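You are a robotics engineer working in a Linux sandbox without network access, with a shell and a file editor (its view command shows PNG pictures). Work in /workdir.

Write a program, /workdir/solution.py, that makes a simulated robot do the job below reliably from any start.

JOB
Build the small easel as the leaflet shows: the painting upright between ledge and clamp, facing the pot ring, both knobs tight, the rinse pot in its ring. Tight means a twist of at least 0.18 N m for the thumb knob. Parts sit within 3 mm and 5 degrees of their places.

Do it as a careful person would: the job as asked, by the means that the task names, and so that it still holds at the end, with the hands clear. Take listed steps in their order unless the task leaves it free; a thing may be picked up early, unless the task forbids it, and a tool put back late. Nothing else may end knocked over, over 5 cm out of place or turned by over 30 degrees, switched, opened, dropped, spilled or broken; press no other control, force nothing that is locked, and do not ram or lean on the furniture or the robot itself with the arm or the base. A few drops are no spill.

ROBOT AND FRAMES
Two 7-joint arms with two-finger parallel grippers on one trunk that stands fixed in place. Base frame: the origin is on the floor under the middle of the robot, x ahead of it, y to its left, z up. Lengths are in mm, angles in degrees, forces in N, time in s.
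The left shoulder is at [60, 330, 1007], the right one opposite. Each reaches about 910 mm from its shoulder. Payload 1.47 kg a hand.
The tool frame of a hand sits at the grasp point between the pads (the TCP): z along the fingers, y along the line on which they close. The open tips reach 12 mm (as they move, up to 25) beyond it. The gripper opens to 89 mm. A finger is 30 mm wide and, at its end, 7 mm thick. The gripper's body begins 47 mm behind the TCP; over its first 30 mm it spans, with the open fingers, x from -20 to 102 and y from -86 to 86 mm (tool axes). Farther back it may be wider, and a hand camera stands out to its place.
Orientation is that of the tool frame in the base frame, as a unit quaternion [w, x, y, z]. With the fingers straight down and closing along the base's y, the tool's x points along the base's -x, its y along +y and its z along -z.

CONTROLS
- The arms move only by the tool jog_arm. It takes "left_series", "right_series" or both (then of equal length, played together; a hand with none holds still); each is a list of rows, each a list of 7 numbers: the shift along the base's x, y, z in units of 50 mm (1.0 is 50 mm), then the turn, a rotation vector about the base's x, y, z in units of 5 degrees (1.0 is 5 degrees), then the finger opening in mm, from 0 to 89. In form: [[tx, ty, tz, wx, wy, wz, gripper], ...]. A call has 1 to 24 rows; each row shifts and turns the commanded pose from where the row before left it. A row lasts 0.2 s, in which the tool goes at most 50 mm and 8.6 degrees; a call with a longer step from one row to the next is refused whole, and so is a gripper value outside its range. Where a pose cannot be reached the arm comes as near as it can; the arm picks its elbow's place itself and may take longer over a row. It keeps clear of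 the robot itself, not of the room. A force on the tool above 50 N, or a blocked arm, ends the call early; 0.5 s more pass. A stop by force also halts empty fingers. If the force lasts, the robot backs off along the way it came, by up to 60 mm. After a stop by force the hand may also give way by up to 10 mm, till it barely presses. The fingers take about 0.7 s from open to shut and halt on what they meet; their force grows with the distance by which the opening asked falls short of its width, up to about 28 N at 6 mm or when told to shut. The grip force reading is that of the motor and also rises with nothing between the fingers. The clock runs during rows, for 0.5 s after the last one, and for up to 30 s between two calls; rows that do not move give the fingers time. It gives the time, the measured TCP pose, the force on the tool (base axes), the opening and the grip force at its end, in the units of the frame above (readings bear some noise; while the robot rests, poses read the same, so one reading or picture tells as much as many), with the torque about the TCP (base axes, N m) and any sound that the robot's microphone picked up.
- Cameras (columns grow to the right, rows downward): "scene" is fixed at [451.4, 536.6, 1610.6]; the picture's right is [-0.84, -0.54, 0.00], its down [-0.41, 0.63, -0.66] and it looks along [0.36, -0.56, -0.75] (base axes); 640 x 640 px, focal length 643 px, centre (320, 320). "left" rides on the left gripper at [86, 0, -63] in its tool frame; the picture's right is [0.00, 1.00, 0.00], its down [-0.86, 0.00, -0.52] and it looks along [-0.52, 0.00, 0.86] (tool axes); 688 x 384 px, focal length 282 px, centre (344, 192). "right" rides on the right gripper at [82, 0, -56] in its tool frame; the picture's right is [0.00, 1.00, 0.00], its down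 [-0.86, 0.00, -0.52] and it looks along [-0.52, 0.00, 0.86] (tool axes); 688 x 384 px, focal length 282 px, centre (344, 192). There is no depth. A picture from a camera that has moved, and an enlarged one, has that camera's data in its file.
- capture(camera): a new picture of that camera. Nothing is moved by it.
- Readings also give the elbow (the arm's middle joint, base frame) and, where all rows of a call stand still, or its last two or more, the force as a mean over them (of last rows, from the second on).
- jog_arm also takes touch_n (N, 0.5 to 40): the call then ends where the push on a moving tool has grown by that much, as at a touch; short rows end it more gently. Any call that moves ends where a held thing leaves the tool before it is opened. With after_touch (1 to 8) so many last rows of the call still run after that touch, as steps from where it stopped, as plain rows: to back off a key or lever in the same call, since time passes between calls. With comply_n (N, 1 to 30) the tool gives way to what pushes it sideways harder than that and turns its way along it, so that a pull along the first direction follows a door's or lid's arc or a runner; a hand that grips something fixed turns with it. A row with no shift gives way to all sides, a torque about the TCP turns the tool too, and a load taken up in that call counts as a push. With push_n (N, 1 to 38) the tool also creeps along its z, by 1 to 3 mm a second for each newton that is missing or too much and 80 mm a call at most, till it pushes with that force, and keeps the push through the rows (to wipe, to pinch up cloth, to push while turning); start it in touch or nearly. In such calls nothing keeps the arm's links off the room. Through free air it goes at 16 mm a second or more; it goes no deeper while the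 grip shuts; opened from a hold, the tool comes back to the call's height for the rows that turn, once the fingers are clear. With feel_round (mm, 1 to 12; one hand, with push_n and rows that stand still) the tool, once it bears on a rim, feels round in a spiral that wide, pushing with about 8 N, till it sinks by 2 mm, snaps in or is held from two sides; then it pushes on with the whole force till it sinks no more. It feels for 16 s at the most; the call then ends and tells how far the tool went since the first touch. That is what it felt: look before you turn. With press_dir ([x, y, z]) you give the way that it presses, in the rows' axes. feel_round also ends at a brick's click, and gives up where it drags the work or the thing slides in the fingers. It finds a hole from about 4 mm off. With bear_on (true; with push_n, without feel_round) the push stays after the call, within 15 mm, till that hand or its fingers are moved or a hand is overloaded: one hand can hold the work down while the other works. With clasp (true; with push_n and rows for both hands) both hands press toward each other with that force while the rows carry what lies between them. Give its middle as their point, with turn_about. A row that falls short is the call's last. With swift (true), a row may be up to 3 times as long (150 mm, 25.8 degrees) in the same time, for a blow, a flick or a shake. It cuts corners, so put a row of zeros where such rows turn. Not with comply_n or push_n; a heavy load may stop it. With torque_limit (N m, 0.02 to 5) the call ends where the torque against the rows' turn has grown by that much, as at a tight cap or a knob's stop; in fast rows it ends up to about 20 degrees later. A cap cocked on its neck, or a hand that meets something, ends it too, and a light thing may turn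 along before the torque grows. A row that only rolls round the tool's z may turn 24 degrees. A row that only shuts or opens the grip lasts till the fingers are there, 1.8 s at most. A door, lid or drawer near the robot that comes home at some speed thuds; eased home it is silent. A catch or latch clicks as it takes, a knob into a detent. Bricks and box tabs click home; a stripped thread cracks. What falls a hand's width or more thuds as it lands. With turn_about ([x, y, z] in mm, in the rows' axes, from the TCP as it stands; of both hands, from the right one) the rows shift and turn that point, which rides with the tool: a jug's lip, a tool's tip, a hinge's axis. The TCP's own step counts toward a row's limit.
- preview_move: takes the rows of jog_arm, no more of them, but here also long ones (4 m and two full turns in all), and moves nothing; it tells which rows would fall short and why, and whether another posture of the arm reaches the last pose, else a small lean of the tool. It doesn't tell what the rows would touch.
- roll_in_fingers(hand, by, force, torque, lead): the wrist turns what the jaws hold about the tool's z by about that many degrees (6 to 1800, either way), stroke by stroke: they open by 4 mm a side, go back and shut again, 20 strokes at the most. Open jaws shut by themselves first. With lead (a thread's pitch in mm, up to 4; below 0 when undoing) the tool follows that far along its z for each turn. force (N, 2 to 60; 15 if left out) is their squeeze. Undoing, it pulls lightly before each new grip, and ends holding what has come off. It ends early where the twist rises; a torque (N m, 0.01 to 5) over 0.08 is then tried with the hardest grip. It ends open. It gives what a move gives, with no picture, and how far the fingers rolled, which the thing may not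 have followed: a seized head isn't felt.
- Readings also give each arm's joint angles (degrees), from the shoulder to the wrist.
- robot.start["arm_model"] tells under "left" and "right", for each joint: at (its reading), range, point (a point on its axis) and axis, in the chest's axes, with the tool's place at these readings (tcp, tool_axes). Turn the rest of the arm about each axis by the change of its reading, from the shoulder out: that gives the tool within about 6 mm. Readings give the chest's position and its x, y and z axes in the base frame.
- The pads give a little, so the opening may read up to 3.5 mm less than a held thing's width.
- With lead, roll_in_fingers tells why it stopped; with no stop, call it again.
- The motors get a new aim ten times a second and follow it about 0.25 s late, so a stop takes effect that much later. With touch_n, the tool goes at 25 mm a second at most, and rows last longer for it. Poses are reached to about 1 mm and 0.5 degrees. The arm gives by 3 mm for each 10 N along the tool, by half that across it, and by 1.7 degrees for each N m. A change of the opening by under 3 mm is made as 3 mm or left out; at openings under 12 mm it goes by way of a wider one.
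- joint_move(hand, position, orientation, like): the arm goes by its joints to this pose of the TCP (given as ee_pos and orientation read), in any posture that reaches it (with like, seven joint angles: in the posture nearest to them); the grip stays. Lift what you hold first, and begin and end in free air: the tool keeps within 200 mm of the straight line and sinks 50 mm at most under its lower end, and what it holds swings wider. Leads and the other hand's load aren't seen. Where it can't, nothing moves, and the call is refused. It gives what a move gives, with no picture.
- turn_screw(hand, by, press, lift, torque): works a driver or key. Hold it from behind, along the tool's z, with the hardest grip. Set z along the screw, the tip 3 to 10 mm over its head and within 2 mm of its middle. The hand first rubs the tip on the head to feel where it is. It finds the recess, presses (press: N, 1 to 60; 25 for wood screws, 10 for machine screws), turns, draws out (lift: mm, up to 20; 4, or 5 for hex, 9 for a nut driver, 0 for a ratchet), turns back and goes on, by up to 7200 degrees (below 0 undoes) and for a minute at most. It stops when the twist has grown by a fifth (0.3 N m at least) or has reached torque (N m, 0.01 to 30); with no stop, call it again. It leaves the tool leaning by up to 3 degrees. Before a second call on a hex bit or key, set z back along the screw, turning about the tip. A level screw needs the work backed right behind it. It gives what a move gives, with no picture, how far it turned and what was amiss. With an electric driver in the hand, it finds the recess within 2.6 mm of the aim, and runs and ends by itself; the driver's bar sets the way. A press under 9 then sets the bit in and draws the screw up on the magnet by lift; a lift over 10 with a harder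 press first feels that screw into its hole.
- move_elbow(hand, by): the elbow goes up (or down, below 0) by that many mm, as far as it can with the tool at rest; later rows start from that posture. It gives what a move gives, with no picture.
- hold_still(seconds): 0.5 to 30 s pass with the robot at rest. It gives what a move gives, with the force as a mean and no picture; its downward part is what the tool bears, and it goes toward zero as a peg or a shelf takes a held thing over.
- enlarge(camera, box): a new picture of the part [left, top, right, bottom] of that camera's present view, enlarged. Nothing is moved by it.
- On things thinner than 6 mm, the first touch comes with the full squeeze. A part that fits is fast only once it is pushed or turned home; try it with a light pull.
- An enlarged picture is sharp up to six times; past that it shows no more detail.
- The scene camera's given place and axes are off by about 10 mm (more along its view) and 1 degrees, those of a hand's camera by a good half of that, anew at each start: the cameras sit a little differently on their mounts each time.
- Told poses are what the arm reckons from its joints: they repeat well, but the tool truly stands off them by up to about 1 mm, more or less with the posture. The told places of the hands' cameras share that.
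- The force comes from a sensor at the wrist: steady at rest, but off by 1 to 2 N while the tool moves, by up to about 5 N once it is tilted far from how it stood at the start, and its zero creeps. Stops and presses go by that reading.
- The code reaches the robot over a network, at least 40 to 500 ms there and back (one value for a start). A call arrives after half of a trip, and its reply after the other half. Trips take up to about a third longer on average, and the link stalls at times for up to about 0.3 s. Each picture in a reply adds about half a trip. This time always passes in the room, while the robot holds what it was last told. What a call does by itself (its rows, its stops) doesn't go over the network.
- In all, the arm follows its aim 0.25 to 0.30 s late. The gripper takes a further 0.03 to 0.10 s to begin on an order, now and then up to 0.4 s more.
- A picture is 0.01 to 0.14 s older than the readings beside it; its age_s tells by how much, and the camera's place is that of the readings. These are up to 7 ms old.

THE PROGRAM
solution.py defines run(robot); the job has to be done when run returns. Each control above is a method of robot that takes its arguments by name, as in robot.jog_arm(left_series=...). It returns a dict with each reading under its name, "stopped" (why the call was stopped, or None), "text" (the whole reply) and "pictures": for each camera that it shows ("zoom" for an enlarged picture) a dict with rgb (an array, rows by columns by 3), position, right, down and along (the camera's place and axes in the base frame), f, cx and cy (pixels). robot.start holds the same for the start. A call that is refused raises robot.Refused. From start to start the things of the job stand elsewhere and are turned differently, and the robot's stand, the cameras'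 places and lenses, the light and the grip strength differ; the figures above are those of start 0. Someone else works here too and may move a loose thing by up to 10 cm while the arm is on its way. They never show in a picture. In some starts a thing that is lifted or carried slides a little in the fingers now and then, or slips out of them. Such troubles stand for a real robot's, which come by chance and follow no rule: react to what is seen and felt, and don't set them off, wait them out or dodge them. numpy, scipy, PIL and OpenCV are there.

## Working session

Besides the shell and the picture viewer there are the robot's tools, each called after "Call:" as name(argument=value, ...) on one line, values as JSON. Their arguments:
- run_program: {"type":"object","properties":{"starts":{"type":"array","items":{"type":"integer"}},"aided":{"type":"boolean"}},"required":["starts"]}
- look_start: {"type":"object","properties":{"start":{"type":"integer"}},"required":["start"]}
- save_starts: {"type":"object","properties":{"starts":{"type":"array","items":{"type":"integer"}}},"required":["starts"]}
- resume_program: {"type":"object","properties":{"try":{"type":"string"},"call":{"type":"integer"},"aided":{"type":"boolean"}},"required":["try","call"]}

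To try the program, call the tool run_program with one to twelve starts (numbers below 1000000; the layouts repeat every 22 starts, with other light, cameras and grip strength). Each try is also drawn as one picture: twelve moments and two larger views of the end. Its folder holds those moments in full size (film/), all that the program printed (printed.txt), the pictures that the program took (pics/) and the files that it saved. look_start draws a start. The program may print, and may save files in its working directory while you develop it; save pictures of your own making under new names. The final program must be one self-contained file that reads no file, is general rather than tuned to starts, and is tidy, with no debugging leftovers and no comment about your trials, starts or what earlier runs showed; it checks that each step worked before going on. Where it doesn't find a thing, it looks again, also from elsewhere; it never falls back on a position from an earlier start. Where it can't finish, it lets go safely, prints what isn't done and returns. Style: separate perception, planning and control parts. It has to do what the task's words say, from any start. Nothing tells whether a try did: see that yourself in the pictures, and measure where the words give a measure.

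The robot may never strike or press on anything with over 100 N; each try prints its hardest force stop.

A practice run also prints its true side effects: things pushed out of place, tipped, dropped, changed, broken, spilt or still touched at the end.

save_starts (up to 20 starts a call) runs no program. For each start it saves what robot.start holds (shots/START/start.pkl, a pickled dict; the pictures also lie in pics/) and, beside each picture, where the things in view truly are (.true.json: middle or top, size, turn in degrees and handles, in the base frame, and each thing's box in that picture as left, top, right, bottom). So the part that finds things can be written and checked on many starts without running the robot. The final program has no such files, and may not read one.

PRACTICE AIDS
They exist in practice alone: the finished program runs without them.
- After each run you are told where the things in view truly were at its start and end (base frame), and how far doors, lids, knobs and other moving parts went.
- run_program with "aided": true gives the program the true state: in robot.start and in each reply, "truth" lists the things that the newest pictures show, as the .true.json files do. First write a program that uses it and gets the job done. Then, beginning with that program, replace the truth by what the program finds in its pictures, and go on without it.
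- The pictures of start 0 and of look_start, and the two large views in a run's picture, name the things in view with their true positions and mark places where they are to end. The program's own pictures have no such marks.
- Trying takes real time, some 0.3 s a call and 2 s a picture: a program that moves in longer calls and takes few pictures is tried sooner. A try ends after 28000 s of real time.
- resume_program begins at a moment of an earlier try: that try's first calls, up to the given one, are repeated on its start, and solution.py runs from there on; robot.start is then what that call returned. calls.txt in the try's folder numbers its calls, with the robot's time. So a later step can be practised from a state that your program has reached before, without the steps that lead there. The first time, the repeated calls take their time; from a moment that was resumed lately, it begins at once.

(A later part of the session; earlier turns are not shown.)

```bash
cd /workdir/dev; cat src/00_head.py src/10_parts.py
```

```text
"""Builds the small easel: masts, spacers, ledge, painting, clamp, head rail, knobs, rinse pot.

Sections: geometry and part models, robot model, perception, planning, control, the job.
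Lengths are in mm, angles in degrees, and a pose is a 4 x 4 matrix in the robot's base frame.
"""
import itertools
from collections import namedtuple

import cv2
import numpy as np
from scipy.spatial.transform import Rotation


class Trouble(Exception):
    """A step did not go as planned; it may be tried again."""


# ======================================================================================
# Geometry
# ======================================================================================
X, Y, Z = np.eye(3)
norm = np.linalg.norm


def unit(v):
    v = np.asarray(v, float)
    return v / np.maximum(norm(v, axis=-1, keepdims=True), 1e-12)


def pose(p=(0, 0, 0), R=np.eye(3)):
    T = np.eye(4)
    T[:3, :3], T[:3, 3] = R, p
    return T


def shift(x=0., y=0., z=0.):
    return pose((x, y, z))


def twist(v):
    """Pose from a shift and a rotation vector."""
    return pose(v[:3], Rotation.from_rotvec(np.radians(v[3:6])).as_matrix())


def turn(axis, angle):
    return twist(np.r_[0, 0, 0, unit(axis) * angle])


def inv(T):
    return pose(-T[:3, :3].T @ T[:3, 3], T[:3, :3].T)


def apply(T, points):
    return np.asarray(points, float) @ T[:3, :3].T + T[:3, 3]


def frame(p, y, z):
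    """Pose at p with the given z axis and its y axis as near to y as can be."""
    z = unit(z)
    x = unit(np.cross(y, z))
    return pose(p, np.array([x, np.cross(z, x), z]).T)


def step_between(A, B):
    """Shift and rotation vector, in base axes, that lead from pose A to pose B."""
    spin = Rotation.from_matrix(B[:3, :3] @ A[:3, :3].T).as_rotvec()
    return np.r_[B[:3, 3] - A[:3, 3], np.degrees(spin)]


def apart(A, B):
    """Distance and angle between two poses."""
    d = step_between(A, B)
    return norm(d[:3]), norm(d[3:])


def blend(A, B, t):
    d = step_between(A, B) * t
    return pose(A[:3, 3] + d[:3], twist(d)[:3, :3] @ A[:3, :3])


def heading(angle):
    return np.array([np.cos(np.radians(angle)), np.sin(np.radians(angle)), 0.])


def yaw_of(v):
    return np.degrees(np.arctan2(v[1], v[0]))


def box(lo, hi, T=np.eye(4)):
    """A box as its middle pose and half sizes."""
    lo, hi = np.asarray(lo, float), np.asarray(hi, float)
    return T @ pose((lo + hi) / 2), np.abs(hi - lo) / 2


def box_distances(points, boxes):
    """Signed distances of points (..., 3) from each of the boxes: (..., boxes)."""
    R = np.concatenate([T[:3, :3] for T, _ in boxes], axis=1)
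    offset = np.concatenate([T[:3, 3] @ T[:3, :3] for T, _ in boxes])
    d = np.abs(points @ R - offset) - np.concatenate([half for _, half in boxes])
    a, b, c = d[..., 0::3], d[..., 1::3], d[..., 2::3]
    outside = np.sqrt(np.maximum(a, 0) ** 2 + np.maximum(b, 0) ** 2 + np.maximum(c, 0) ** 2)
    return outside + np.minimum(np.maximum(np.maximum(a, b), c), 0)


def fill_with_balls(boxes, largest=14.):
    """Balls (x, y, z, radius) that roughly fill the boxes."""
    balls = []
    for T, half in boxes:
        r = np.clip(half.min(), 4., largest)
        spans = [np.linspace(-max(h - r, 0), max(h - r, 0), int(np.ceil(max(h - r, 0) / r)) + 1)
                 for h in half]
        centres = apply(T, list(itertools.product(*spans)))
        balls.append(np.c_[centres, np.full(len(centres), r)])
    return np.concatenate(balls)


# ======================================================================================
# Part models
# ======================================================================================
TABLE_Z = 740.
MAST_X = 55.            # the masts stand this far to either side of the easel's middle
MAST_WOOD, MAST_TIP, SOCKET_DEPTH = 239., 261., 33.
SHOULDER = MAST_WOOD - SOCKET_DEPTH
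MAST_FRAME = shift(0, 23, 54) @ turn(X, -10)    # top of the socket block; z along the masts
RING = shift(70, -56, 16)                       # floor of the pot ring


class Shape:
    """A rigid part in its own frame: boxes that bound it, and points sampled along its edges.

    An edge sample is a row of: point, tangent, the normals of the two faces that meet there.
    """

    def __init__(self):
        self.boxes = []         # bound the part
        self.solids = []        # lie within it, and so hide its own edges
        self.edges = np.zeros((0, 12))
        self.drums = []         # upright cylinders: radius, bottom, top
        self.grips = []         # closing axis, width, points that the pads may be set on
        self.same = [np.eye(4)]     # turns that leave the part as it is
        self.rests = [np.eye(4)]    # the ways it lies on a table; the usual one first

    def add_edge(self, a, b, n1, n2, spacing=6.):
        a, b = np.asarray(a, float), np.asarray(b, float)
        n = int(np.clip(norm(b - a) / spacing, 2, 24))
        points = a + np.outer((np.arange(n) + 1) / (n + 1), b - a)
        rest = np.tile(np.r_[unit(b - a), unit(n1), unit(n2)], (n, 1))
        self.edges = np.vstack([self.edges, np.c_[points, rest]])

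    def add_box(self, lo, hi, T=np.eye(4), spacing=6., skip=lambda middle: False):
        self.boxes.append(box(lo, hi, T))
        self.solids.append(self.boxes[-1])
        ends = np.array([lo, hi], float)
        for k, i, j in ((0, 1, 2), (1, 2, 0), (2, 0, 1)):
            for si, sj in itertools.product((0, 1), repeat=2):
                a = ends.copy()
                a[:, i], a[:, j] = ends[si, i], ends[sj, j]
                if not skip(a.mean(0)):
                    self.add_edge(*apply(T, a), T[:3, i] * (2 * si - 1), T[:3, j] * (2 * sj - 1),
                                  spacing)

    def add_rectangle(self, middle, width, depth, up=1, T=np.eye(4), spacing=3.5):
        """The rim of a hole, or a label, in a face that looks up or down."""
        corners = apply(T, np.add(middle, np.array(
            [[-1, -1, 0], [1, -1, 0], [1, 1, 0], [-1, 1, 0]]) * [width / 2, depth / 2, 0]))
        for k in range(4):
            self.add_edge(corners[k - 1], corners[k], T[:3, 2] * up, T[:3, 2] * up, spacing)

    def add_circle(self, middle, radius, up=1, outer=False, n=24):
        for angle in np.arange(n) * 360 / n:
            d = heading(angle)
            row = np.r_[middle + radius * d, np.cross(Z, d), Z * up, d if outer else Z * up]
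            self.edges = np.vstack([self.edges, row])

    def add_drum(self, radius, bottom, top, rims=True):
        self.boxes.append(box((-radius, -radius, bottom), (radius, radius, top)))
        self.drums.append((radius, bottom, top))
        if rims:
            self.add_circle(Z * bottom, radius, -1, outer=True, n=32)
            self.add_circle(Z * top, radius, 1, outer=True, n=32)

    def add_rests(self, *turns):
        corners = np.concatenate([apply(T, half * list(itertools.product((-1, 1), repeat=3)))
                                  for T, half in self.boxes])
        self.middle = (corners.min(0) + corners.max(0)) / 2
        self.size = corners.max(0) - corners.min(0)
        self.rests = []
        for T in (turns or (np.eye(4),)):
            middle = apply(T, self.middle)
            self.rests.append(shift(-middle[0], -middle[1], -apply(T, corners)[:, 2].min()) @ T)
        self.balls = fill_with_balls(self.boxes)
        return self


def spins(n):
    return [turn(Z, 360 * k / n) for k in range(n)]


def base_shape():
    s = Shape()
    s.add_box((-119.6, -92.1, 0), (119.6, 92.1, 15), spacing=10, skip=lambda m: m[2] < 10)
    s.add_box((-85, -20, -33), (85, 20, 0), MAST_FRAME, skip=lambda m: m[2] < -30)
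    for side in (-1, 1):
        s.add_rectangle((side * MAST_X, 0, 0), 16.5, 16.5, T=MAST_FRAME)
    s.add_rectangle((-50, -56, 16.3), 90.5, 30.5, spacing=6)
    for radius in (25.6, 29):
        s.add_circle(apply(RING, (0, 0, 12)), radius)
    s.boxes.append(box((-29, -29, 0), (29, 29, 12), RING))
    return s.add_rests()


def mast_shape():
    s = Shape()
    s.add_box((-8, -8, 6), (8, 8, MAST_WOOD - 6), skip=lambda m: abs(m[2] - MAST_WOOD / 2) > 9)
    for T in spins(4):
        side, beside = T[:3, 0], T[:3, 1]
        for z, up in ((0, -1), (MAST_WOOD, 1)):
            end, slope = 6 * side + z * Z, side + Z * up / 3
            s.add_edge(end - 6 * beside, end + 6 * beside, Z * up, slope, spacing=3)
            s.add_edge(end + 6 * beside, end + 2 * side + 8 * beside - 6 * up * Z,
                       slope, beside + Z * up / 3)
    s.solids.append(box((-6, -6, 0), (6, 6, MAST_WOOD)))
    s.boxes = [box((-8, -8, 0), (8, 8, MAST_WOOD))]
    s.add_drum(3, MAST_WOOD, MAST_TIP, rims=False)
    s.add_circle(Z * MAST_TIP, 2.8, outer=True, n=10)
    s.grips = [(axis, 16, [Z * z for z in (130, 110, 90, 150)]) for axis in (X, Y)]
    s.same = spins(4)
    return s.add_rests(turn(Y, 90))


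def spacer_shape():
    s = Shape()
    s.add_box((-13.9, -13.9, 0), (13.9, 13.9, 26), spacing=3)
    s.grips = [(axis, 28, [Z * 13]) for axis in (X, Y)]
    s.same = spins(4) + [T @ shift(z=26) @ turn(X, 180) for T in spins(4)]
    return s.add_rests(np.eye(4), turn(X, 90))


def ledge_shape():
    s = Shape()
    s.add_box((-110, -34, 0), (110, 18, 14), skip=lambda m: m[1] < -33 and m[2] > 13)
    s.add_box((-110, -34, 14), (110, -29.5, 21), skip=lambda m: m[2] < 15)
    for side, (z, up) in itertools.product((-1, 1), ((0, -1), (14, 1))):
        s.add_rectangle((side * MAST_X, 0, z), 18, 18, up)
    s.grips = [(Y, 52, [np.array([x, -8, 7]) for x in (0, -40, 40, -90, 90)])]
    return s.add_rests(np.eye(4), turn(X, 180), turn(X, 90), turn(X, -90))


def clamp_shape():
    s = Shape()
    s.add_box((-80, -32.7, 0), (80, 17.8, 20), skip=lambda m: m[2] < 1 and abs(m[0]) > 70)
    for side in (-1, 1):
        s.add_rectangle((side * MAST_X, 0, 20), 18, 18)
        s.add_rectangle((side * MAST_X, 0, 6), 18, 18, -1)
    s.solids = [box((-80, -32.7, 6), (80, 17.8, 20)), box((-80, -32.7, 0), (80, -28.7, 6)),
                box((-80, 13.8, 0), (80, 17.8, 6))]
    s.grips = [(Y, 51, [np.array([x, -7.5, 12]) for x in (0, -20, 20)])]
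    return s.add_rests(np.eye(4), turn(X, 180), turn(X, 90), turn(X, -90))


def rail_shape():
    s = Shape()
    s.add_box((-80, -13, 0), (80, 13, 14))
    for side, (z, up) in itertools.product((-1, 1), ((0, -1), (14, 1))):
        s.add_circle(np.array([side * MAST_X, 0, z]), 5, up, n=10)
    points = [np.array([x, 0, 7]) for x in (0, -20, 20)]
    s.grips = [(Y, 26, points), (Z, 14, points)]
    s.same = spins(2) + [T @ shift(z=14) @ turn(X, 180) for T in spins(2)]
    return s.add_rests(np.eye(4), turn(X, 90))


def painting_shape():
    s = Shape()
    s.add_box((-90, -8.5, 0), (90, 8.5, 130))
    s.grips = [(Y, 17, [np.array([x, 0, 118]) for x in (0, -25, 25, -50, 50, -72, 72)])]
    return s.add_rests(np.eye(4), turn(X, -90), turn(X, 90))


def stand_shape():
    s = Shape()
    s.add_box((-60, -35, 0), (60, 35, 8))
    for side in (-1, 1):
        s.add_box((-60, min(side * 9.5, side * 21), 8), (60, max(side * 9.5, side * 21), 40),
                  skip=lambda m: m[2] < 9)
    s.same = spins(2)
    return s.add_rests()


def knob_shape():
    s = Shape()
    s.add_drum(14.5, 6, 18)
    s.boxes.append(box((-7, -7, 0), (7, 7, 6)))
    s.grips = [(heading(a), 29, [Z * 12]) for a in np.arange(0, 180, 22.5)]
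    s.same = spins(16)
    return s.add_rests(np.eye(4), turn(X, 180), turn(X, 90))


def pot_shape():
    s = Shape()
    s.add_drum(23.5, 2, 50)
    s.boxes = [box((-23.5, -23.5, 0), (23.5, 23.5, 50))]
    s.add_circle(Z * 50, 20.5)
    s.grips = [(heading(a), 47, [Z * 36]) for a in np.arange(0, 180, 22.5)]
    s.same = spins(16)
    return s.add_rests(np.eye(4), turn(X, 180), turn(X, 90))


SHAPES = dict(base=base_shape(), mast=mast_shape(), spacer=spacer_shape(), ledge=ledge_shape(),
              painting=painting_shape(), stand=stand_shape(), clamp=clamp_shape(),
              rail=rail_shape(), knob=knob_shape(), pot=pot_shape())


class Thing:
    """One part and where it is believed to be."""

    def __init__(self, kind, T):
        self.kind, self.shape, self.T = kind, SHAPES[kind], T
        self.mounted = False

    @property
    def middle(self):
        return apply(self.T, self.shape.middle)

    def boxes(self, T=None):
        T = self.T if T is None else T
        return [(T @ B, half) for B, half in self.shape.boxes]
```

```bash
cd /workdir/dev; cat src/20_robot.py; cat vis0.py
```

```text
# ======================================================================================
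# Robot model: kinematics and the room that an arm takes up
# ======================================================================================
HANDS = ("left", "right")
OTHER = dict(left="right", right="left")
JOINT_LOW = np.array([-175, -116, -175, -3, -175, -95, -175.])
JOINT_HIGH = np.array([175, 118, 175, 181, 175, 178, 175.])
EASY_LOW = np.array([-100, -60, -90, 40, -150, -70, -150.])      # postures that are preferred
EASY_HIGH = np.array([100, 85, 90, 145, 150, 105, 150.])
LINKS = np.array([[0, 0, 0], [0, 0, 293], [52.5, 0, 0], [-77.5, 0, 342.5], [0, 0, 0],
                  [-76, 0, 97], [0, 0, 149.8]])
TOOL_AXES = np.diag([-1., -1, 1])
FULL_GAP = 89.


def about(axis, radians):
    """Rotation matrices about the y (1) or z (2) axis."""
    i, j = (axis + 1) % 3, (axis + 2) % 3
    R = np.zeros(np.shape(radians) + (3, 3))
    R[..., i, i] = R[..., j, j] = np.cos(radians)
    R[..., j, i] = np.sin(radians)
    R[..., i, j] = -R[..., j, i]
    R[..., axis, axis] = 1
    return R


def finger_tip(gap):
    """How far the finger tips reach beyond the TCP at this opening."""
    return np.sqrt(55. ** 2 - (gap / 2 - 9) ** 2) - 30


def finger_boxes(gap):
    tip, y = finger_tip(gap), gap / 2
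    return [box((-x, side * y0, z0), (x, side * y1, z1)) for side in (-1, 1)
            for x, y0, y1, z0, z1 in ((16, y, y + 7, tip - 42, tip),
                                      (10, y + 7, y + 14, tip - 42, tip - 9),
                                      (16, y + 2, y + 24, -55, tip - 40),
                                      (8, y + 20, max(y + 44, 60), -85, tip - 50))]


class Arm:
    """One arm with its hand and camera: its model and its last known state."""

    def __init__(self, name, model, chest, lens):
        self.name = name
        self.shoulder = np.add(chest, model["point"][0])
        self.sense = np.sign(model["axis"][0][2])    # the arms are mirror images
        self.told_lens = lens       # camera pose in the tool frame, as told
        self.lens_error = np.eye(4)
        self.q = self.T = None
        self.gap = FULL_GAP
        self.held, self.in_hand = None, None    # a thing and its pose in the tool frame

    @property
    def lens(self):
        return self.told_lens @ self.lens_error

    def forward(self, q):
        """Tool poses, and the joints' points and frames, for joint angles (..., 7)."""
        q = np.radians(q)
        R, p = np.eye(3), np.broadcast_to(self.shoulder, q.shape[:-1] + (3,))
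        points, frames = [], []
        for j in range(7):
            R = R @ (about(1, q[..., j]) if j % 2 else about(2, self.sense * q[..., j]))
            points.append(p)
            frames.append(R)
            p = p + R @ LINKS[j]
        T = np.zeros(q.shape[:-1] + (4, 4))
        T[..., :3, :3], T[..., :3, 3], T[..., 3, 3] = R @ TOOL_AXES, p, 1
        return T, np.stack(points, -2), np.stack(frames, -3)

    def inverse(self, T):
        """Postures that reach the tool pose T, one set for each angle of the last joint."""
        q7 = np.radians(np.arange(-170, 171, 2.5))
        R6 = T[:3, :3] @ TOOL_AXES @ about(2, -self.sense * q7)
        reach = T[:3, 3] - R6 @ (LINKS[5] + LINKS[6]) - self.shoulder
        upper, fore = LINKS[1] + LINKS[2], LINKS[3]
        bend = ((reach ** 2).sum(1) - upper @ upper - fore @ fore) / (2 * norm(upper) * norm(fore))
        ok = np.abs(bend) < 1
        q7, R6, reach = q7[ok], R6[ok], reach[ok]
        q4 = np.arccos(bend[ok]) + np.arctan2(upper[0], upper[2]) - np.arctan2(fore[0], fore[2])
        in6 = np.einsum("nij,ni->nj", R6, reach)
        lean = (about(1, -q4) @ upper + fore)[:, 2] / np.hypot(in6[:, 0], in6[:, 2])
        found = []
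        for wrist, shoulder in itertools.product((1, -1), repeat=2):
            q6 = np.arctan2(-in6[:, 0], in6[:, 2]) + wrist * np.arccos(np.clip(lean, -1, 1))
            R5 = R6 @ about(1, -q6)
            in5 = np.einsum("nij,ni->nj", R5, reach)
            q5 = np.arctan2(in5[:, 1], -in5[:, 0])
            R3 = R5 @ about(2, -q5) @ about(1, -q4)
            q1 = np.arctan2(shoulder * R3[:, 1, 2], shoulder * R3[:, 0, 2])
            q2 = shoulder * np.arccos(np.clip(R3[:, 2, 2], -1, 1))
            q3 = np.arctan2(shoulder * R3[:, 2, 1], -shoulder * R3[:, 2, 0])
            s = self.sense
            q = np.degrees(np.stack([s * q1, q2, s * q3, q4, s * q5, q6, q7], 1))
            q[:, 5] = (q[:, 5] + 180) % 360 - 180
            found.append(q[(np.abs(lean) <= 1) & ((q > JOINT_LOW) & (q < JOINT_HIGH)).all(1)])
        return np.concatenate(found)

    def follow(self, q, goal, rounds=4):
        """Moves postures (n, 7) by the least change to a nearby pose; also tells which arrive."""
        for k in range(rounds + 1):
            T, points, frames = self.forward(q)
            D = goal[:3, :3] @ T[:, :3, :3].transpose(0, 2, 1)
            spin = (D - D.transpose(0, 2, 1))[:, (2, 0, 1), (1, 2, 0)] / 2
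            error = np.c_[(goal[:3, 3] - T[:, :3, 3]) / 300, spin]
            if k == rounds:
                return q, norm(error, axis=1) < .004
            axes = np.stack([frames[:, j, :, 1] if j % 2 else self.sense * frames[:, j, :, 2]
                             for j in range(7)], 1)
            J = np.concatenate([np.cross(axes, T[:, None, :3, 3] - points) / 300, axes], 2)
            gain = np.linalg.solve(J.transpose(0, 2, 1) @ J + 1e-3 * np.eye(6), error[..., None])
            q = q + np.degrees(J @ gain)[..., 0]

    def hand_balls(self, gap):
        """Balls (x, y, z, radius) that cover the hand, in the tool frame."""
        tip, y = finger_tip(gap), gap / 2
        balls = []
        for s in (-1, 1):
            balls += [(x, s * (y + 3.5), tip - z, 3.5)
                      for x in (-12.5, -4, 4, 12.5) for z in (3.5, 12, 22, 34)]
            balls += [(x, s * (y + 8), tip - z, 6) for x in (-5, 5) for z in (15, 26)]
            balls += [(0, s * (y + 14), tip - 46, 16), (0, s * (y + 28), tip - 62, 14),
                      (0, s * max(y + 30, 46), -68, 13), (0, s * 26, -70, 25),
                      (0, s * 20, -98, 31), (0, s * 12, -130, 39), (0, s * 12, -168, 42)]
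            balls += [(13 * s, v, -57, 10) for v in (-40, -20, 0, 20, 40)]
            balls += [(-42, 7 * s, z, 14) for z in (-94, -112)]
        camera = apply(self.lens, (0, 0, -20))
        balls += [(*camera, 22), (0, 0, -205, 46), (0, 0, -240, 52)]
        balls += [(*(camera + t * (np.array([35, 0, -125]) - camera)), 9) for t in (.4, .6, .8)]
        return np.array(balls, float)

    def link_balls(self, q):
        """Balls (..., n, 4) that cover the arm from the shoulder to the wrist."""
        _, points, frames = self.forward(q)
        spots = [(1, (0, 0, z), 70) for z in (0, 100, 200)] + [(3, (0, 0, 0), 75)]
        spots += [(3, (-77.5, 0, z), 58) for z in (60, 130, 200, 270)]
        spots += [(5, (0, y, 0), 55) for y in (-25, 25)] + [(5, (-45, 0, 10), 52)]
        joint, offset, radius = (np.array(column) for column in zip(*spots))
        centres = points[..., joint, :] + (frames[..., joint, :, :] @ offset[..., None])[..., 0]
        return np.concatenate([centres, np.broadcast_to(radius[:, None], centres.shape[:-1] + (1,))],
                              -1)

    def balls(self):
        """The arm, its hand and what it holds, where they now are."""
        hand = self.hand_balls(self.gap)
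        if self.held:
            hand = np.vstack([hand, carried(self.in_hand, self.held.shape.balls)])
        return np.vstack([self.link_balls(self.q), carried(self.T, hand)])


def carried(T, balls):
    """Balls moved by one pose or by a stack of poses."""
    centres = balls[:, :3] @ np.swapaxes(T[..., :3, :3], -1, -2) + T[..., None, :3, 3]
    return np.concatenate([centres, np.broadcast_to(balls[:, 3:], centres.shape[:-1] + (1,))], -1)


import numpy as np, cv2
from scipy.spatial.transform import Rotation as Rot
def unit(v):
    v=np.asarray(v,float); return v/np.linalg.norm(v,axis=-1,keepdims=True)
def rot(axis,deg): return Rot.from_rotvec(unit(axis)*np.radians(deg)).as_matrix()
X,Y,Z=np.eye(3)
def pose(p=(0,0,0),R=np.eye(3)):
    T=np.eye(4); T[:3,:3]=R; T[:3,3]=p; return T
def inv(T): return pose(-T[:3,:3].T@T[:3,3],T[:3,:3].T)
def apply(T,P): return np.asarray(P,float)@T[:3,:3].T+T[:3,3]
def twist(v): return pose(v[:3],Rot.from_rotvec(np.radians(v[3:6])).as_matrix())
class Shape:
    def __init__(s): s.solids=[]; s.E=[]
    def edge(s,a,b,n1,n2,n=8,trim=.1):
        a,b=np.array(a,float),np.array(b,float)
        for t in np.linspace(trim,1-trim,n): s.E.append(np.r_[a+(b-a)*t,unit(b-a),n1,n2])
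    def box(s,lo,hi,T=np.eye(4),n=(16,8,4),bottom=True):
        lo,hi=np.array(lo,float),np.array(hi,float); R=T[:3,:3]
        A=np.vstack([R.T,-R.T]); s.solids.append((A,np.r_[hi,-lo]+A@T[:3,3]))
        for k in range(3):
            i,j=(k+1)%3,(k+2)%3
            for si in(0,1):
                for sj in(0,1):
                    a=lo.copy(); a[i]=(lo,hi)[si][i]; a[j]=(lo,hi)[sj][j]; b=a.copy(); b[k]=hi[k]
                    if not bottom and k!=2 and a[2]==lo[2]: continue
                    s.edge(apply(T,a),apply(T,b),R[:,i]*(2*si-1),R[:,j]*(2*sj-1),n[k])
    def rect(s,c,w,h,T=np.eye(4),n=5,up=1):
        C=[apply(T,np.add(c,[i*w/2,j*h/2,0])) for i,j in((-1,-1),(1,-1),(1,1),(-1,1))]
        for k in range(4): s.edge(C[k],C[(k+1)%4],T[:3,2]*up,T[:3,2]*up,n,.2)
    def circle(s,c,r,n=24,wall=0,up=1):
        for a in np.arange(n)*2*np.pi/n:
            d=np.array([np.cos(a),np.sin(a),0]); s.E.append(np.r_[c+r*d,-d[1],d[0],0,Z*up,d*wall if wall else Z*up])
    def done(s): s.E=np.array(s.E); return s
class View:
    def __init__(s,pic):
        s.rgb=pic['rgb']; s.f,s.c=pic['f'],np.array([pic['cx'],pic['cy']])-.5
        R=np.array([pic['right'],pic['down'],pic['along']]).T; u,_,vt=np.linalg.svd(R)
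        s.told=pose(pic['position'],u@vt)
        s.img=cv2.GaussianBlur(np.sqrt(s.rgb.astype(np.float32)+8),(0,0),.8)
    def proj(s,Pc): return Pc[...,:2]/Pc[...,2:]*s.f+s.c
def visible(shape,C):
    E=shape.E; P=E[:,:3]; d=unit(C-P)
    ok=np.maximum((E[:,6:9]*d).sum(1),(E[:,9:12]*d).sum(1))>.12
    for A,b in shape.solids:
        den=d@A.T; num=b-.3-P@A.T
        t=num/np.where(abs(den)<1e-9,1e-9,den)
        ok&=~(np.where(den<0,t,0).max(1).clip(0)<np.where(den>=0,t,1e9).min(1))
    return ok
def search(v,shape,Tc,rng):
    idx=np.flatnonzero(visible(shape,inv(Tc)[:3,3])); E=shape.E[idx]
    u=v.proj(apply(Tc,E[:,:3])); t=unit(v.proj(apply(Tc,E[:,:3]+E[:,3:6]))-u); n=np.c_[-t[:,1],t[:,0]]
    H,W=v.rgb.shape[:2]; ok=(u>3).all(1)&(u<[W-4,H-4]).all(1); idx,u,t,n=idx[ok],u[ok],t[ok],n[ok]
    if not len(idx): return idx,u,n,np.zeros(0)
    s=np.arange(-rng-1,rng+1.1,.5); prof=0
    for k in(-2,0,2):
        m=(u[:,None]+n[:,None]*s[None,:,None]+k*t[:,None]).astype(np.float32)
        prof=prof+cv2.remap(v.img,m[...,0],m[...,1],cv2.INTER_LINEAR,borderMode=cv2.BORDER_REPLICATE)/3
    g=np.linalg.norm(prof[:,2:]-prof[:,:-2],axis=2); s=s[1:-1]
    pk=(g[:,1:-1]>=g[:,:-2])&(g[:,1:-1]>g[:,2:]); sc=pk*np.minimum(g[:,1:-1],1.5)*np.exp(-.5*(s[1:-1]/rng*1.3)**2)
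    k=sc.argmax(1)+1; r=np.arange(len(k)); a,b,c=g[r,k-1],g[r,k],g[r,k+1]
    off=s[k]+.25*(a-c)/np.minimum(a-2*b+c,-1e-6)
    w=np.clip((b-.12)/.3,0,1)*(sc.max(1)>0)
    return idx,u+n*np.clip(off,-rng,rng)[:,None],n,w
def fit(model,x0,prior,ranges):
    "model(x) -> list of (view, shape, T cam<-obj)"
    x=np.array(x0,float); x0=x.copy()
    for rng in ranges:
        obs=[search(v,sh,T,rng) for v,sh,T in model(x)]
        def res(x): return np.concatenate([((v.proj(apply(T,sh.E[o[0],:3]))-o[1])*o[2]).sum(1) for (v,sh,T),o in zip(model(x),obs)])
        w0=np.concatenate([o[3] for o in obs]); r=res(x)
        J=np.array([(res(x+.01*e)-r)/.01 for e in np.eye(len(x))]).T; dx=np.zeros(len(x))
        for it in range(8):
            w=w0/(1+((r+J@dx)/max(.5,rng/5))**2)
            dx=-np.linalg.solve(J.T@(J*w[:,None])+np.diag(1/prior**2),J.T@(w*r)+(x-x0)/prior**2)
        x+=dx
    r=r+J@dx
    return x,r,w0,obs
def draw(v,sh,T,im=None,col=(0,255,0)):
    im=np.ascontiguousarray(v.rgb.copy()) if im is None else im
    for u in v.proj(apply(T,sh.E[visible(sh,inv(T)[:3,3]),:3])):
        if abs(u).max()<5000: cv2.circle(im,(int(round(u[0])),int(round(u[1]))),1,col,-1)
    return im
```

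```bash
cd /workdir/dev; cat lib0.py; cat e4.py
```

```text
import numpy as np, pickle, time
from scipy.spatial.transform import Rotation as Rot
np.set_printoptions(precision=2, suppress=True, linewidth=160)
def unit(v):
    v=np.asarray(v,float); return v/np.linalg.norm(v)
def q2R(q): return Rot.from_quat([q[1],q[2],q[3],q[0]]).as_matrix()
def R2q(R):
    x,y,z,w=Rot.from_matrix(R).as_quat(); return [w,x,y,z]
def rot(axis,deg): return Rot.from_rotvec(unit(axis)*np.radians(deg)).as_matrix()
DOWN=np.diag([-1.,1,-1])
X,Y,Z=np.eye(3)
def tool(yaw=0,pitch=0,roll=0):
    "pitch>0: fingers point forward"
    return rot(Z,yaw)@rot(Y,-pitch)@DOWN@rot(Z,roll)
class Bot:
    def __init__(s,robot):
        s.r=robot; s.last=robot.start; s.grip={h:min(89,robot.start[h+'_finger_gap']) for h in('left','right')}; s.log=[]
    def pose(s,h): return np.array(s.last[h+'_ee_pos'],float), q2R(s.last[h+'_orientation'])
    def call(s,name,**k):
        r=getattr(s.r,name)(**k)
        if 'left_ee_pos' in r: s.last=r
        return r
    def move(s,h,p=None,R=None,grip=None,step=40,turn=7,hold=0,**k):
        p0,R0=s.pose(h)
        p=p0 if p is None else np.array(p,float); R=R0 if R is None else R
        if grip is not None: s.grip[h]=grip
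        d=p-p0; w=np.degrees(Rot.from_matrix(R@R0.T).as_rotvec())
        n=max(1,int(np.ceil(max(np.linalg.norm(d)/step,np.linalg.norm(w)/turn))))
        rows=[list(d/n/50)+list(w/n/5)+[s.grip[h]]]*n+[[0]*6+[s.grip[h]]]*hold
        for i in range(0,len(rows),24):
            r=s.call('jog_arm',**{h+'_series':[[float(x) for x in row] for row in rows[i:i+24]]},**k)
            if r['stopped']: print('STOP',r['stopped']); break
        p1,R1=s.pose(h)
        print(h,'to',p,'err',p1-p,round(np.degrees(Rot.from_matrix(R1@R.T).magnitude()),2),'F',r[h+'_wrist_force'],'gap',r[h+'_finger_gap'],'q',r[h+'_joint angles'])
        return r
    def cam_tool(s,h):
        c=s.r.start['pictures'][h]; st=s.r.start
        p=np.array(st[h+'_ee_pos']); R=q2R(st[h+'_orientation'])
        return R.T@(c['position']-p), R.T@np.array([c['right'],c['down'],c['along']]).T
    def aim(s,h,target,R,dist,**k):
        cp,cR=s.cam_tool(h)
        d=unit(cR@[0,-0.15,1])
        p=np.array(target)-R@(cp+d*dist)
        return s.move(h,p,R,**k)
    def zoom(s,h,pic,target,half):
        c=pic; v=np.array(target)-c['position']; z=v@c['along']
        u=c['cx']+c['f']*(v@c['right'])/z; w=c['cy']+c['f']*(v@c['down'])/z; hp=half*c['f']/z
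        H,W=c['rgb'].shape[:2]
        box=[int(max(0,u-hp)),int(max(0,w-hp)),int(min(W,u+hp)),int(min(H,w+hp))]
        return s.call('enlarge',camera=h,box=box)['pictures']['zoom']

LO=np.array([-175,-116,-175,-3,-175,-95,-175.]); HI=np.array([175,118,175,181,175,178,175.])
SIGN={'left':-1.,'right':1.}
SH={'left':np.array([60,330,1007.]),'right':np.array([60,-330,1007.])}
LINK=np.array([[0,0,0],[0,0,293],[52.5,0,0],[-77.5,0,342.5],[0,0,0],[-76,0,97],[0,0,149.8]])
FLIP=np.diag([-1.,-1,1])
def Rz(a):
    c,s=np.cos(a),np.sin(a); o=np.zeros(np.shape(a)+(3,3)); o[...,0,0]=c;o[...,1,1]=c;o[...,0,1]=-s;o[...,1,0]=s;o[...,2,2]=1; return o
def Ry(a):
    c,s=np.cos(a),np.sin(a); o=np.zeros(np.shape(a)+(3,3)); o[...,0,0]=c;o[...,2,2]=c;o[...,0,2]=s;o[...,2,0]=-s;o[...,1,1]=1; return o
def fk(h,q):
    q=np.radians(q); R=np.eye(3); p=SH[h]; Ps=[];Rs=[]
    for j in range(7):
        R=R@(Ry(q[...,j]) if j%2 else Rz(SIGN[h]*q[...,j])); Ps.append(p+0*R[...,0]); Rs.append(R); p=p+R@LINK[j]
    return p,R@FLIP,np.stack(Ps,-2),np.stack(Rs,-3)
def ik_all(h,p,R,step=1.):
    s=SIGN[h]; q7=np.radians(np.arange(-174,174.1,step))
    R6=R@FLIP@Rz(-s*q7); v=p-R6@[-76,0,246.8]-SH[h]; d=np.linalg.norm(v,axis=1)
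    a,b=np.hypot(52.5,293),np.hypot(77.5,342.5)
    c=(d*d-a*a-b*b)/(2*a*b); ok=abs(c)<1
    q7,R6,v,c=q7[ok],R6[ok],v[ok],c[ok]
    q4=np.arccos(c)+np.arctan2(52.5,293)+np.arctan2(77.5,342.5)
    v4=Ry(-q4)@[52.5,0,293]+[-77.5,0,342.5]
    vx=np.einsum('ni,ni->n',v,R6[:,:,0]); vz=np.einsum('ni,ni->n',v,R6[:,:,2]); c=v4[:,2]/np.hypot(vx,vz)
    out=[]
    for sg in(1,-1):
        q6=np.arctan2(-vx,vz)+sg*np.arccos(np.clip(c,-1,1))
        R5=R6@Ry(-q6); v5=np.einsum('nij,ni->nj',R5,v)
        q5=np.arctan2(v5[:,1],-v5[:,0])
        R3=R5@Rz(-q5)@Ry(-q4)
        for t in(1,-1):
            q2=t*np.arccos(np.clip(R3[:,2,2],-1,1)); q1=np.arctan2(t*R3[:,1,2],t*R3[:,0,2]); q3=np.arctan2(t*R3[:,2,1],-t*R3[:,2,0])
            q=np.degrees(np.stack([s*q1,q2,s*q3,q4,s*q5,q6,q7],1)); q[:,5]=(q[:,5]+180)%360-180
            out.append(q[(abs(c)<=1)&(q>LO).all(1)&(q<HI).all(1)])
    return np.concatenate(out)
def best_ik(h,p,R,q0=None):
    Q=ik_all(h,np.array(p,float),R)
    if not len(Q): return None
    P=fk(h,Q)[2]
    m=np.minimum(Q-LO,HI-Q)
    cost=(np.maximum(0,30-m)**2).sum(1)*0.05-P[:,3,2]*0.3+np.maximum(0,900-P[:,4,2])+np.maximum(0,-Q[:,1]-10)*.3+np.abs(Q[:,2])*.1
    if q0 is not None: cost+=np.abs(Q-q0).sum(1)*0.05
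    return Q[np.argmin(cost)]
def jmove(s,h,p,R):
    q=best_ik(h,p,R,np.array(s.last[h+'_joint angles']))
    if q is None: print('NO IK',h,p); return None
    t0=time.time()
    try: r=s.call('joint_move',hand=h,position=[float(x) for x in p],orientation=[float(x) for x in R2q(R)],like=[float(x) for x in q])
    except s.r.Refused as e: print('REFUSED',e,q); return None
    p1,R1=s.pose(h)
    print('J',h,'to',np.array(p),'err',p1-p,round(np.degrees(Rot.from_matrix(R1@R.T).magnitude()),2),'dq',np.array(r[h+'_joint angles'])-q,'q',q.round(),'fk',fk(h,np.array(r[h+'_joint angles']))[0]-p1,r['stopped'],r['time'],round(time.time()-t0,1))
    return r
Bot.jmove=jmove
def jaim(s,h,target,R,dist):
    cp,cR=s.cam_tool(h); d=unit(cR@[0,-0.15,1])
    return s.jmove(h,np.array(target)-R@(cp+d*dist),R)
Bot.jaim=jaim
def zoom(s,h,target,half):
    cp,cR=s.cam_tool(h); p,R=s.pose(h); v=(R@cR).T@(np.array(target)-p-R@cp)
    u=344+281.6*v[0]/v[2]; w=192+281.6*v[1]/v[2]; hp=half*281.6/v[2]
    box=[int(max(0,u-hp*1.79)),int(max(0,w-hp)),int(min(688,u+hp*1.79)),int(min(384,w+hp))]
    return s.call('enlarge',camera=h,box=box)['pictures']['zoom']
Bot.zoom=zoom
def run(robot):
    b=Bot(robot)
    def th(n,r=None): return [t for t in (r or b.call('capture',camera='scene'))['truth'] if n in t['name']][0]
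    b.jmove('right',[450,-330,1050],tool(0,10,180))
    b.move('right',grip=0,hold=2)
    t=th('painting',robot.start); B=rot(Z,t['yaw']); c=np.r_[t['centre'][:2],740]
    R=tool(t['yaw']+90,45,90)
    low=np.array([0,7*(-1 if R[2,1]>0 else 1),25])
    p=c+B@[0,-32.5,8]-R@low
    b.jmove('right',p+B@[0,-30,70],R)
    b.move('right',p+[0,0,12],R,step=15)
    r=b.move('right',p+[0,0,-6],R,step=4,touch_n=5)
    b.call('enlarge',camera='scene',box=[320,130,460,270])
    for i in range(3):
        b.move('right',b.pose('right')[0]+B@[0,-20,0],R,step=6); print(th('painting'))
    b.move('right',b.pose('right')[0]+B@[0,-30,100],R)
    b.move('right',grip=80,hold=2)
    t=th('base',robot.start); B=rot(Z,t['yaw']); ring=np.r_[t['centre'][:2],740]+B@[70,-56,0]
    R=tool(7,10,180)
    b.jmove('right',ring+[0,0,120],R)
    b.move('right',ring+[0,0,44],R,grip=75,step=15)
    r=b.move('right',grip=0,hold=3); print(r['right_finger_force'])
    r=b.move('right',b.pose('right')[0]+[-130,0,0],R,step=8); print(r['right_finger_force'],r['right_ft_torque'])
    b.move('right',grip=80,hold=3)
    b.move('right',b.pose('right')[0]+[0,0,80],R)
    t=th('base'); print(t); B=rot(Z,t['yaw']); top=np.r_[t['centre'][:2],740]+B@[0,23,54]; A=B@rot(X,-10)
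    R=A@np.diag([1.,-1,-1])
    b.jmove('right',top+A@[0,0,60],R)
    b.move('right',top+A@[0,0,-2],R,grip=70,step=12)
    r=b.move('right',grip=0,hold=3); print(r['right_finger_force'])
    b.move('right',b.pose('right')[0]+[0,0,35],R,step=8)
    r=b.call('hold_still',seconds=1); print(r['right_wrist_force'],r['right_ft_torque'],th('base'))
    b.move('right',b.pose('right')[0]+[-30,20,0],rot(Z,100)@R); print(th('base'))
    b.move('right',b.pose('right')[0]+[0,0,-40],step=4,touch_n=8)
    b.move('right',grip=70,hold=3)
    b.move('right',b.pose('right')[0]+[0,0,80]); print(th('base'))
```

View /workdir/start0/pics/000_scene.png

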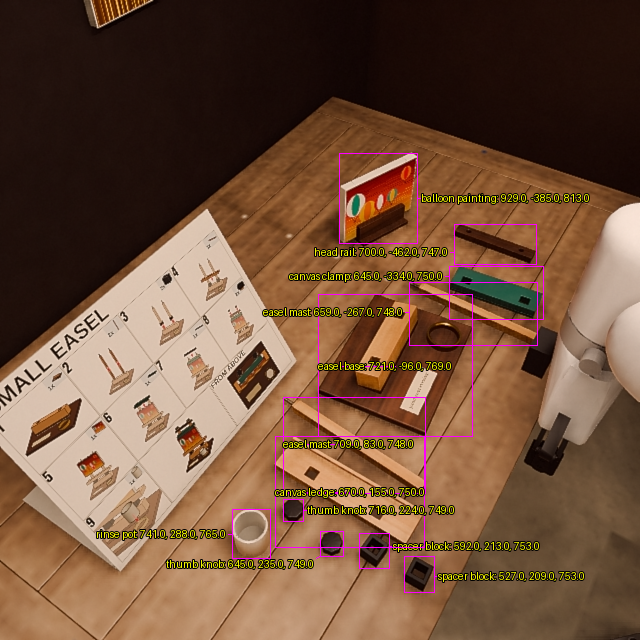

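```bash
cd /workdir; ls start0 start0/pics runs/005_start0 runs/005_start0/pics shots/0 shots/0/pics pics; cat shots/0/pics/*scene*.true.json | head -c 4000
```

```text
pics:
a.png
all_scene.png
hands.png
leaf.png
parts.png

runs/005_start0:
calls.txt
film
film.png
pics
printed.txt
shots.pkl
solution.py

runs/005_start0/pics:
000_left.json
000_left.png
000_right.json
000_right.png
000_scene.json
000_scene.png
005_zoom.json
005_zoom.png
008_zoom.json
008_zoom.png
010_zoom.json
010_zoom.png
013_zoom.json
013_zoom.png
016_zoom.json
016_zoom.png
018_zoom.json
018_zoom.png
021_zoom.json
021_zoom.png
023_zoom.json
023_zoom.png
026_zoom.json
026_zoom.png
028_zoom.json
028_zoom.png
031_zoom.json
031_zoom.png
036_zoom.json
036_zoom.png
038_zoom.json
038_zoom.png
042_zoom.json
042_zoom.png
045_zoom.json
045_zoom.png
047_zoom.json
047_zoom.png
050_zoom.json
050_zoom.png
062_left.json
062_left.png

shots/0:
pics
start.pkl

shots/0/pics:
000_left.json
000_left.png
000_left.true.json
000_right.json
000_right.png
000_right.true.json
000_scene.json
000_scene.png
000_scene.true.json

start0:
pics

start0/pics:
000_left.json
000_left.png
000_right.json
000_right.png
000_scene.json
000_scene.png
{"time_s": 0.0, "things": [{"name": "easel base", "centre": [721.0, -96.0, 769.0], "size": [240.0, 185.0, 58.0], "yaw": -83.0, "tilt": 0, "foot_top_z": [740.0, 798.0], "box": [318, 294, 472, 436]}, {"name": "easel mast", "centre": [709.0, 83.0, 748.0], "size": [16.0, 16.0, 261.0], "yaw": -94.0, "tilt": 90, "foot_top_z": [740.0, 756.0], "box": [283, 397, 425, 493]}, {"name": "spacer block", "centre": [592.0, 213.0, 753.0], "size": [28.0, 28.0, 26.0], "yaw": -94.0, "tilt": 0, "foot_top_z": [740.0, 766.0], "box": [359, 533, 389, 568]}, {"name": "easel mast", "centre": [659.0, -267.0, 748.0], "size":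 [16.0, 16.0, 261.0], "yaw": -91.0, "tilt": 90, "foot_top_z": [740.0, 756.0], "box": [409, 282, 537, 345]}, {"name": "spacer block", "centre": [527.0, 209.0, 753.0], "size": [28.0, 28.0, 26.0], "yaw": -88.0, "tilt": 0, "foot_top_z": [740.0, 766.0], "box": [404, 556, 434, 592]}, {"name": "canvas ledge", "centre": [670.0, 155.0, 750.0], "size": [220.0, 52.0, 21.0], "yaw": 0.0, "tilt": 0, "foot_top_z": [740.0, 761.0], "box": [275, 436, 424, 547]}, {"name": "balloon painting", "centre": [929.0, -385.0, 813.0], "size": [180.0, 130.0, 17.0], "yaw": -110.0, "tilt": 90, "foot_top_z": [748.0, 878.0], "box": [339, 153, 417, 243]}, {"name": "canvas clamp", "centre": [645.0, -334.0, 750.0], "size": [160.0, 51.0, 20.0], "yaw": 5.0, "tilt": 0, "foot_top_z": [740.0, 760.0], "box": [449, 266, 543, 319]}, {"name": "head rail", "centre": [700.0, -462.0, 747.0], "size": [160.0, 26.0, 14.0], "yaw": 2.0, "tilt": 0, "foot_top_z": [740.0, 754.0], "box": [454, 224, 536, 264]}, {"name": "rinse pot", "centre": [741.0, 288.0, 765.0], "size": [47.0, 47.0, 50.0], "yaw": -65.0, "tilt": 0, "foot_top_z": [740.0, 790.0], "box": [232, 509, 270, 558]}, {"name": "thumb knob", "centre": [716.0, 224.0, 749.0], "size": [30.0, 30.0, 18.0], "yaw": -81.0, "tilt": 0, "foot_top_z": [740.0, 758.0], "box": [283, 499, 303, 521]}, {"name": "thumb knob", "centre": [645.0, 235.0, 749.0], "size": [30.0, 30.0, 18.0], "yaw": -103.0, "tilt": 0, "foot_top_z": [740.0, 758.0], "box": [320, 531, 343, 556]}]}
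```

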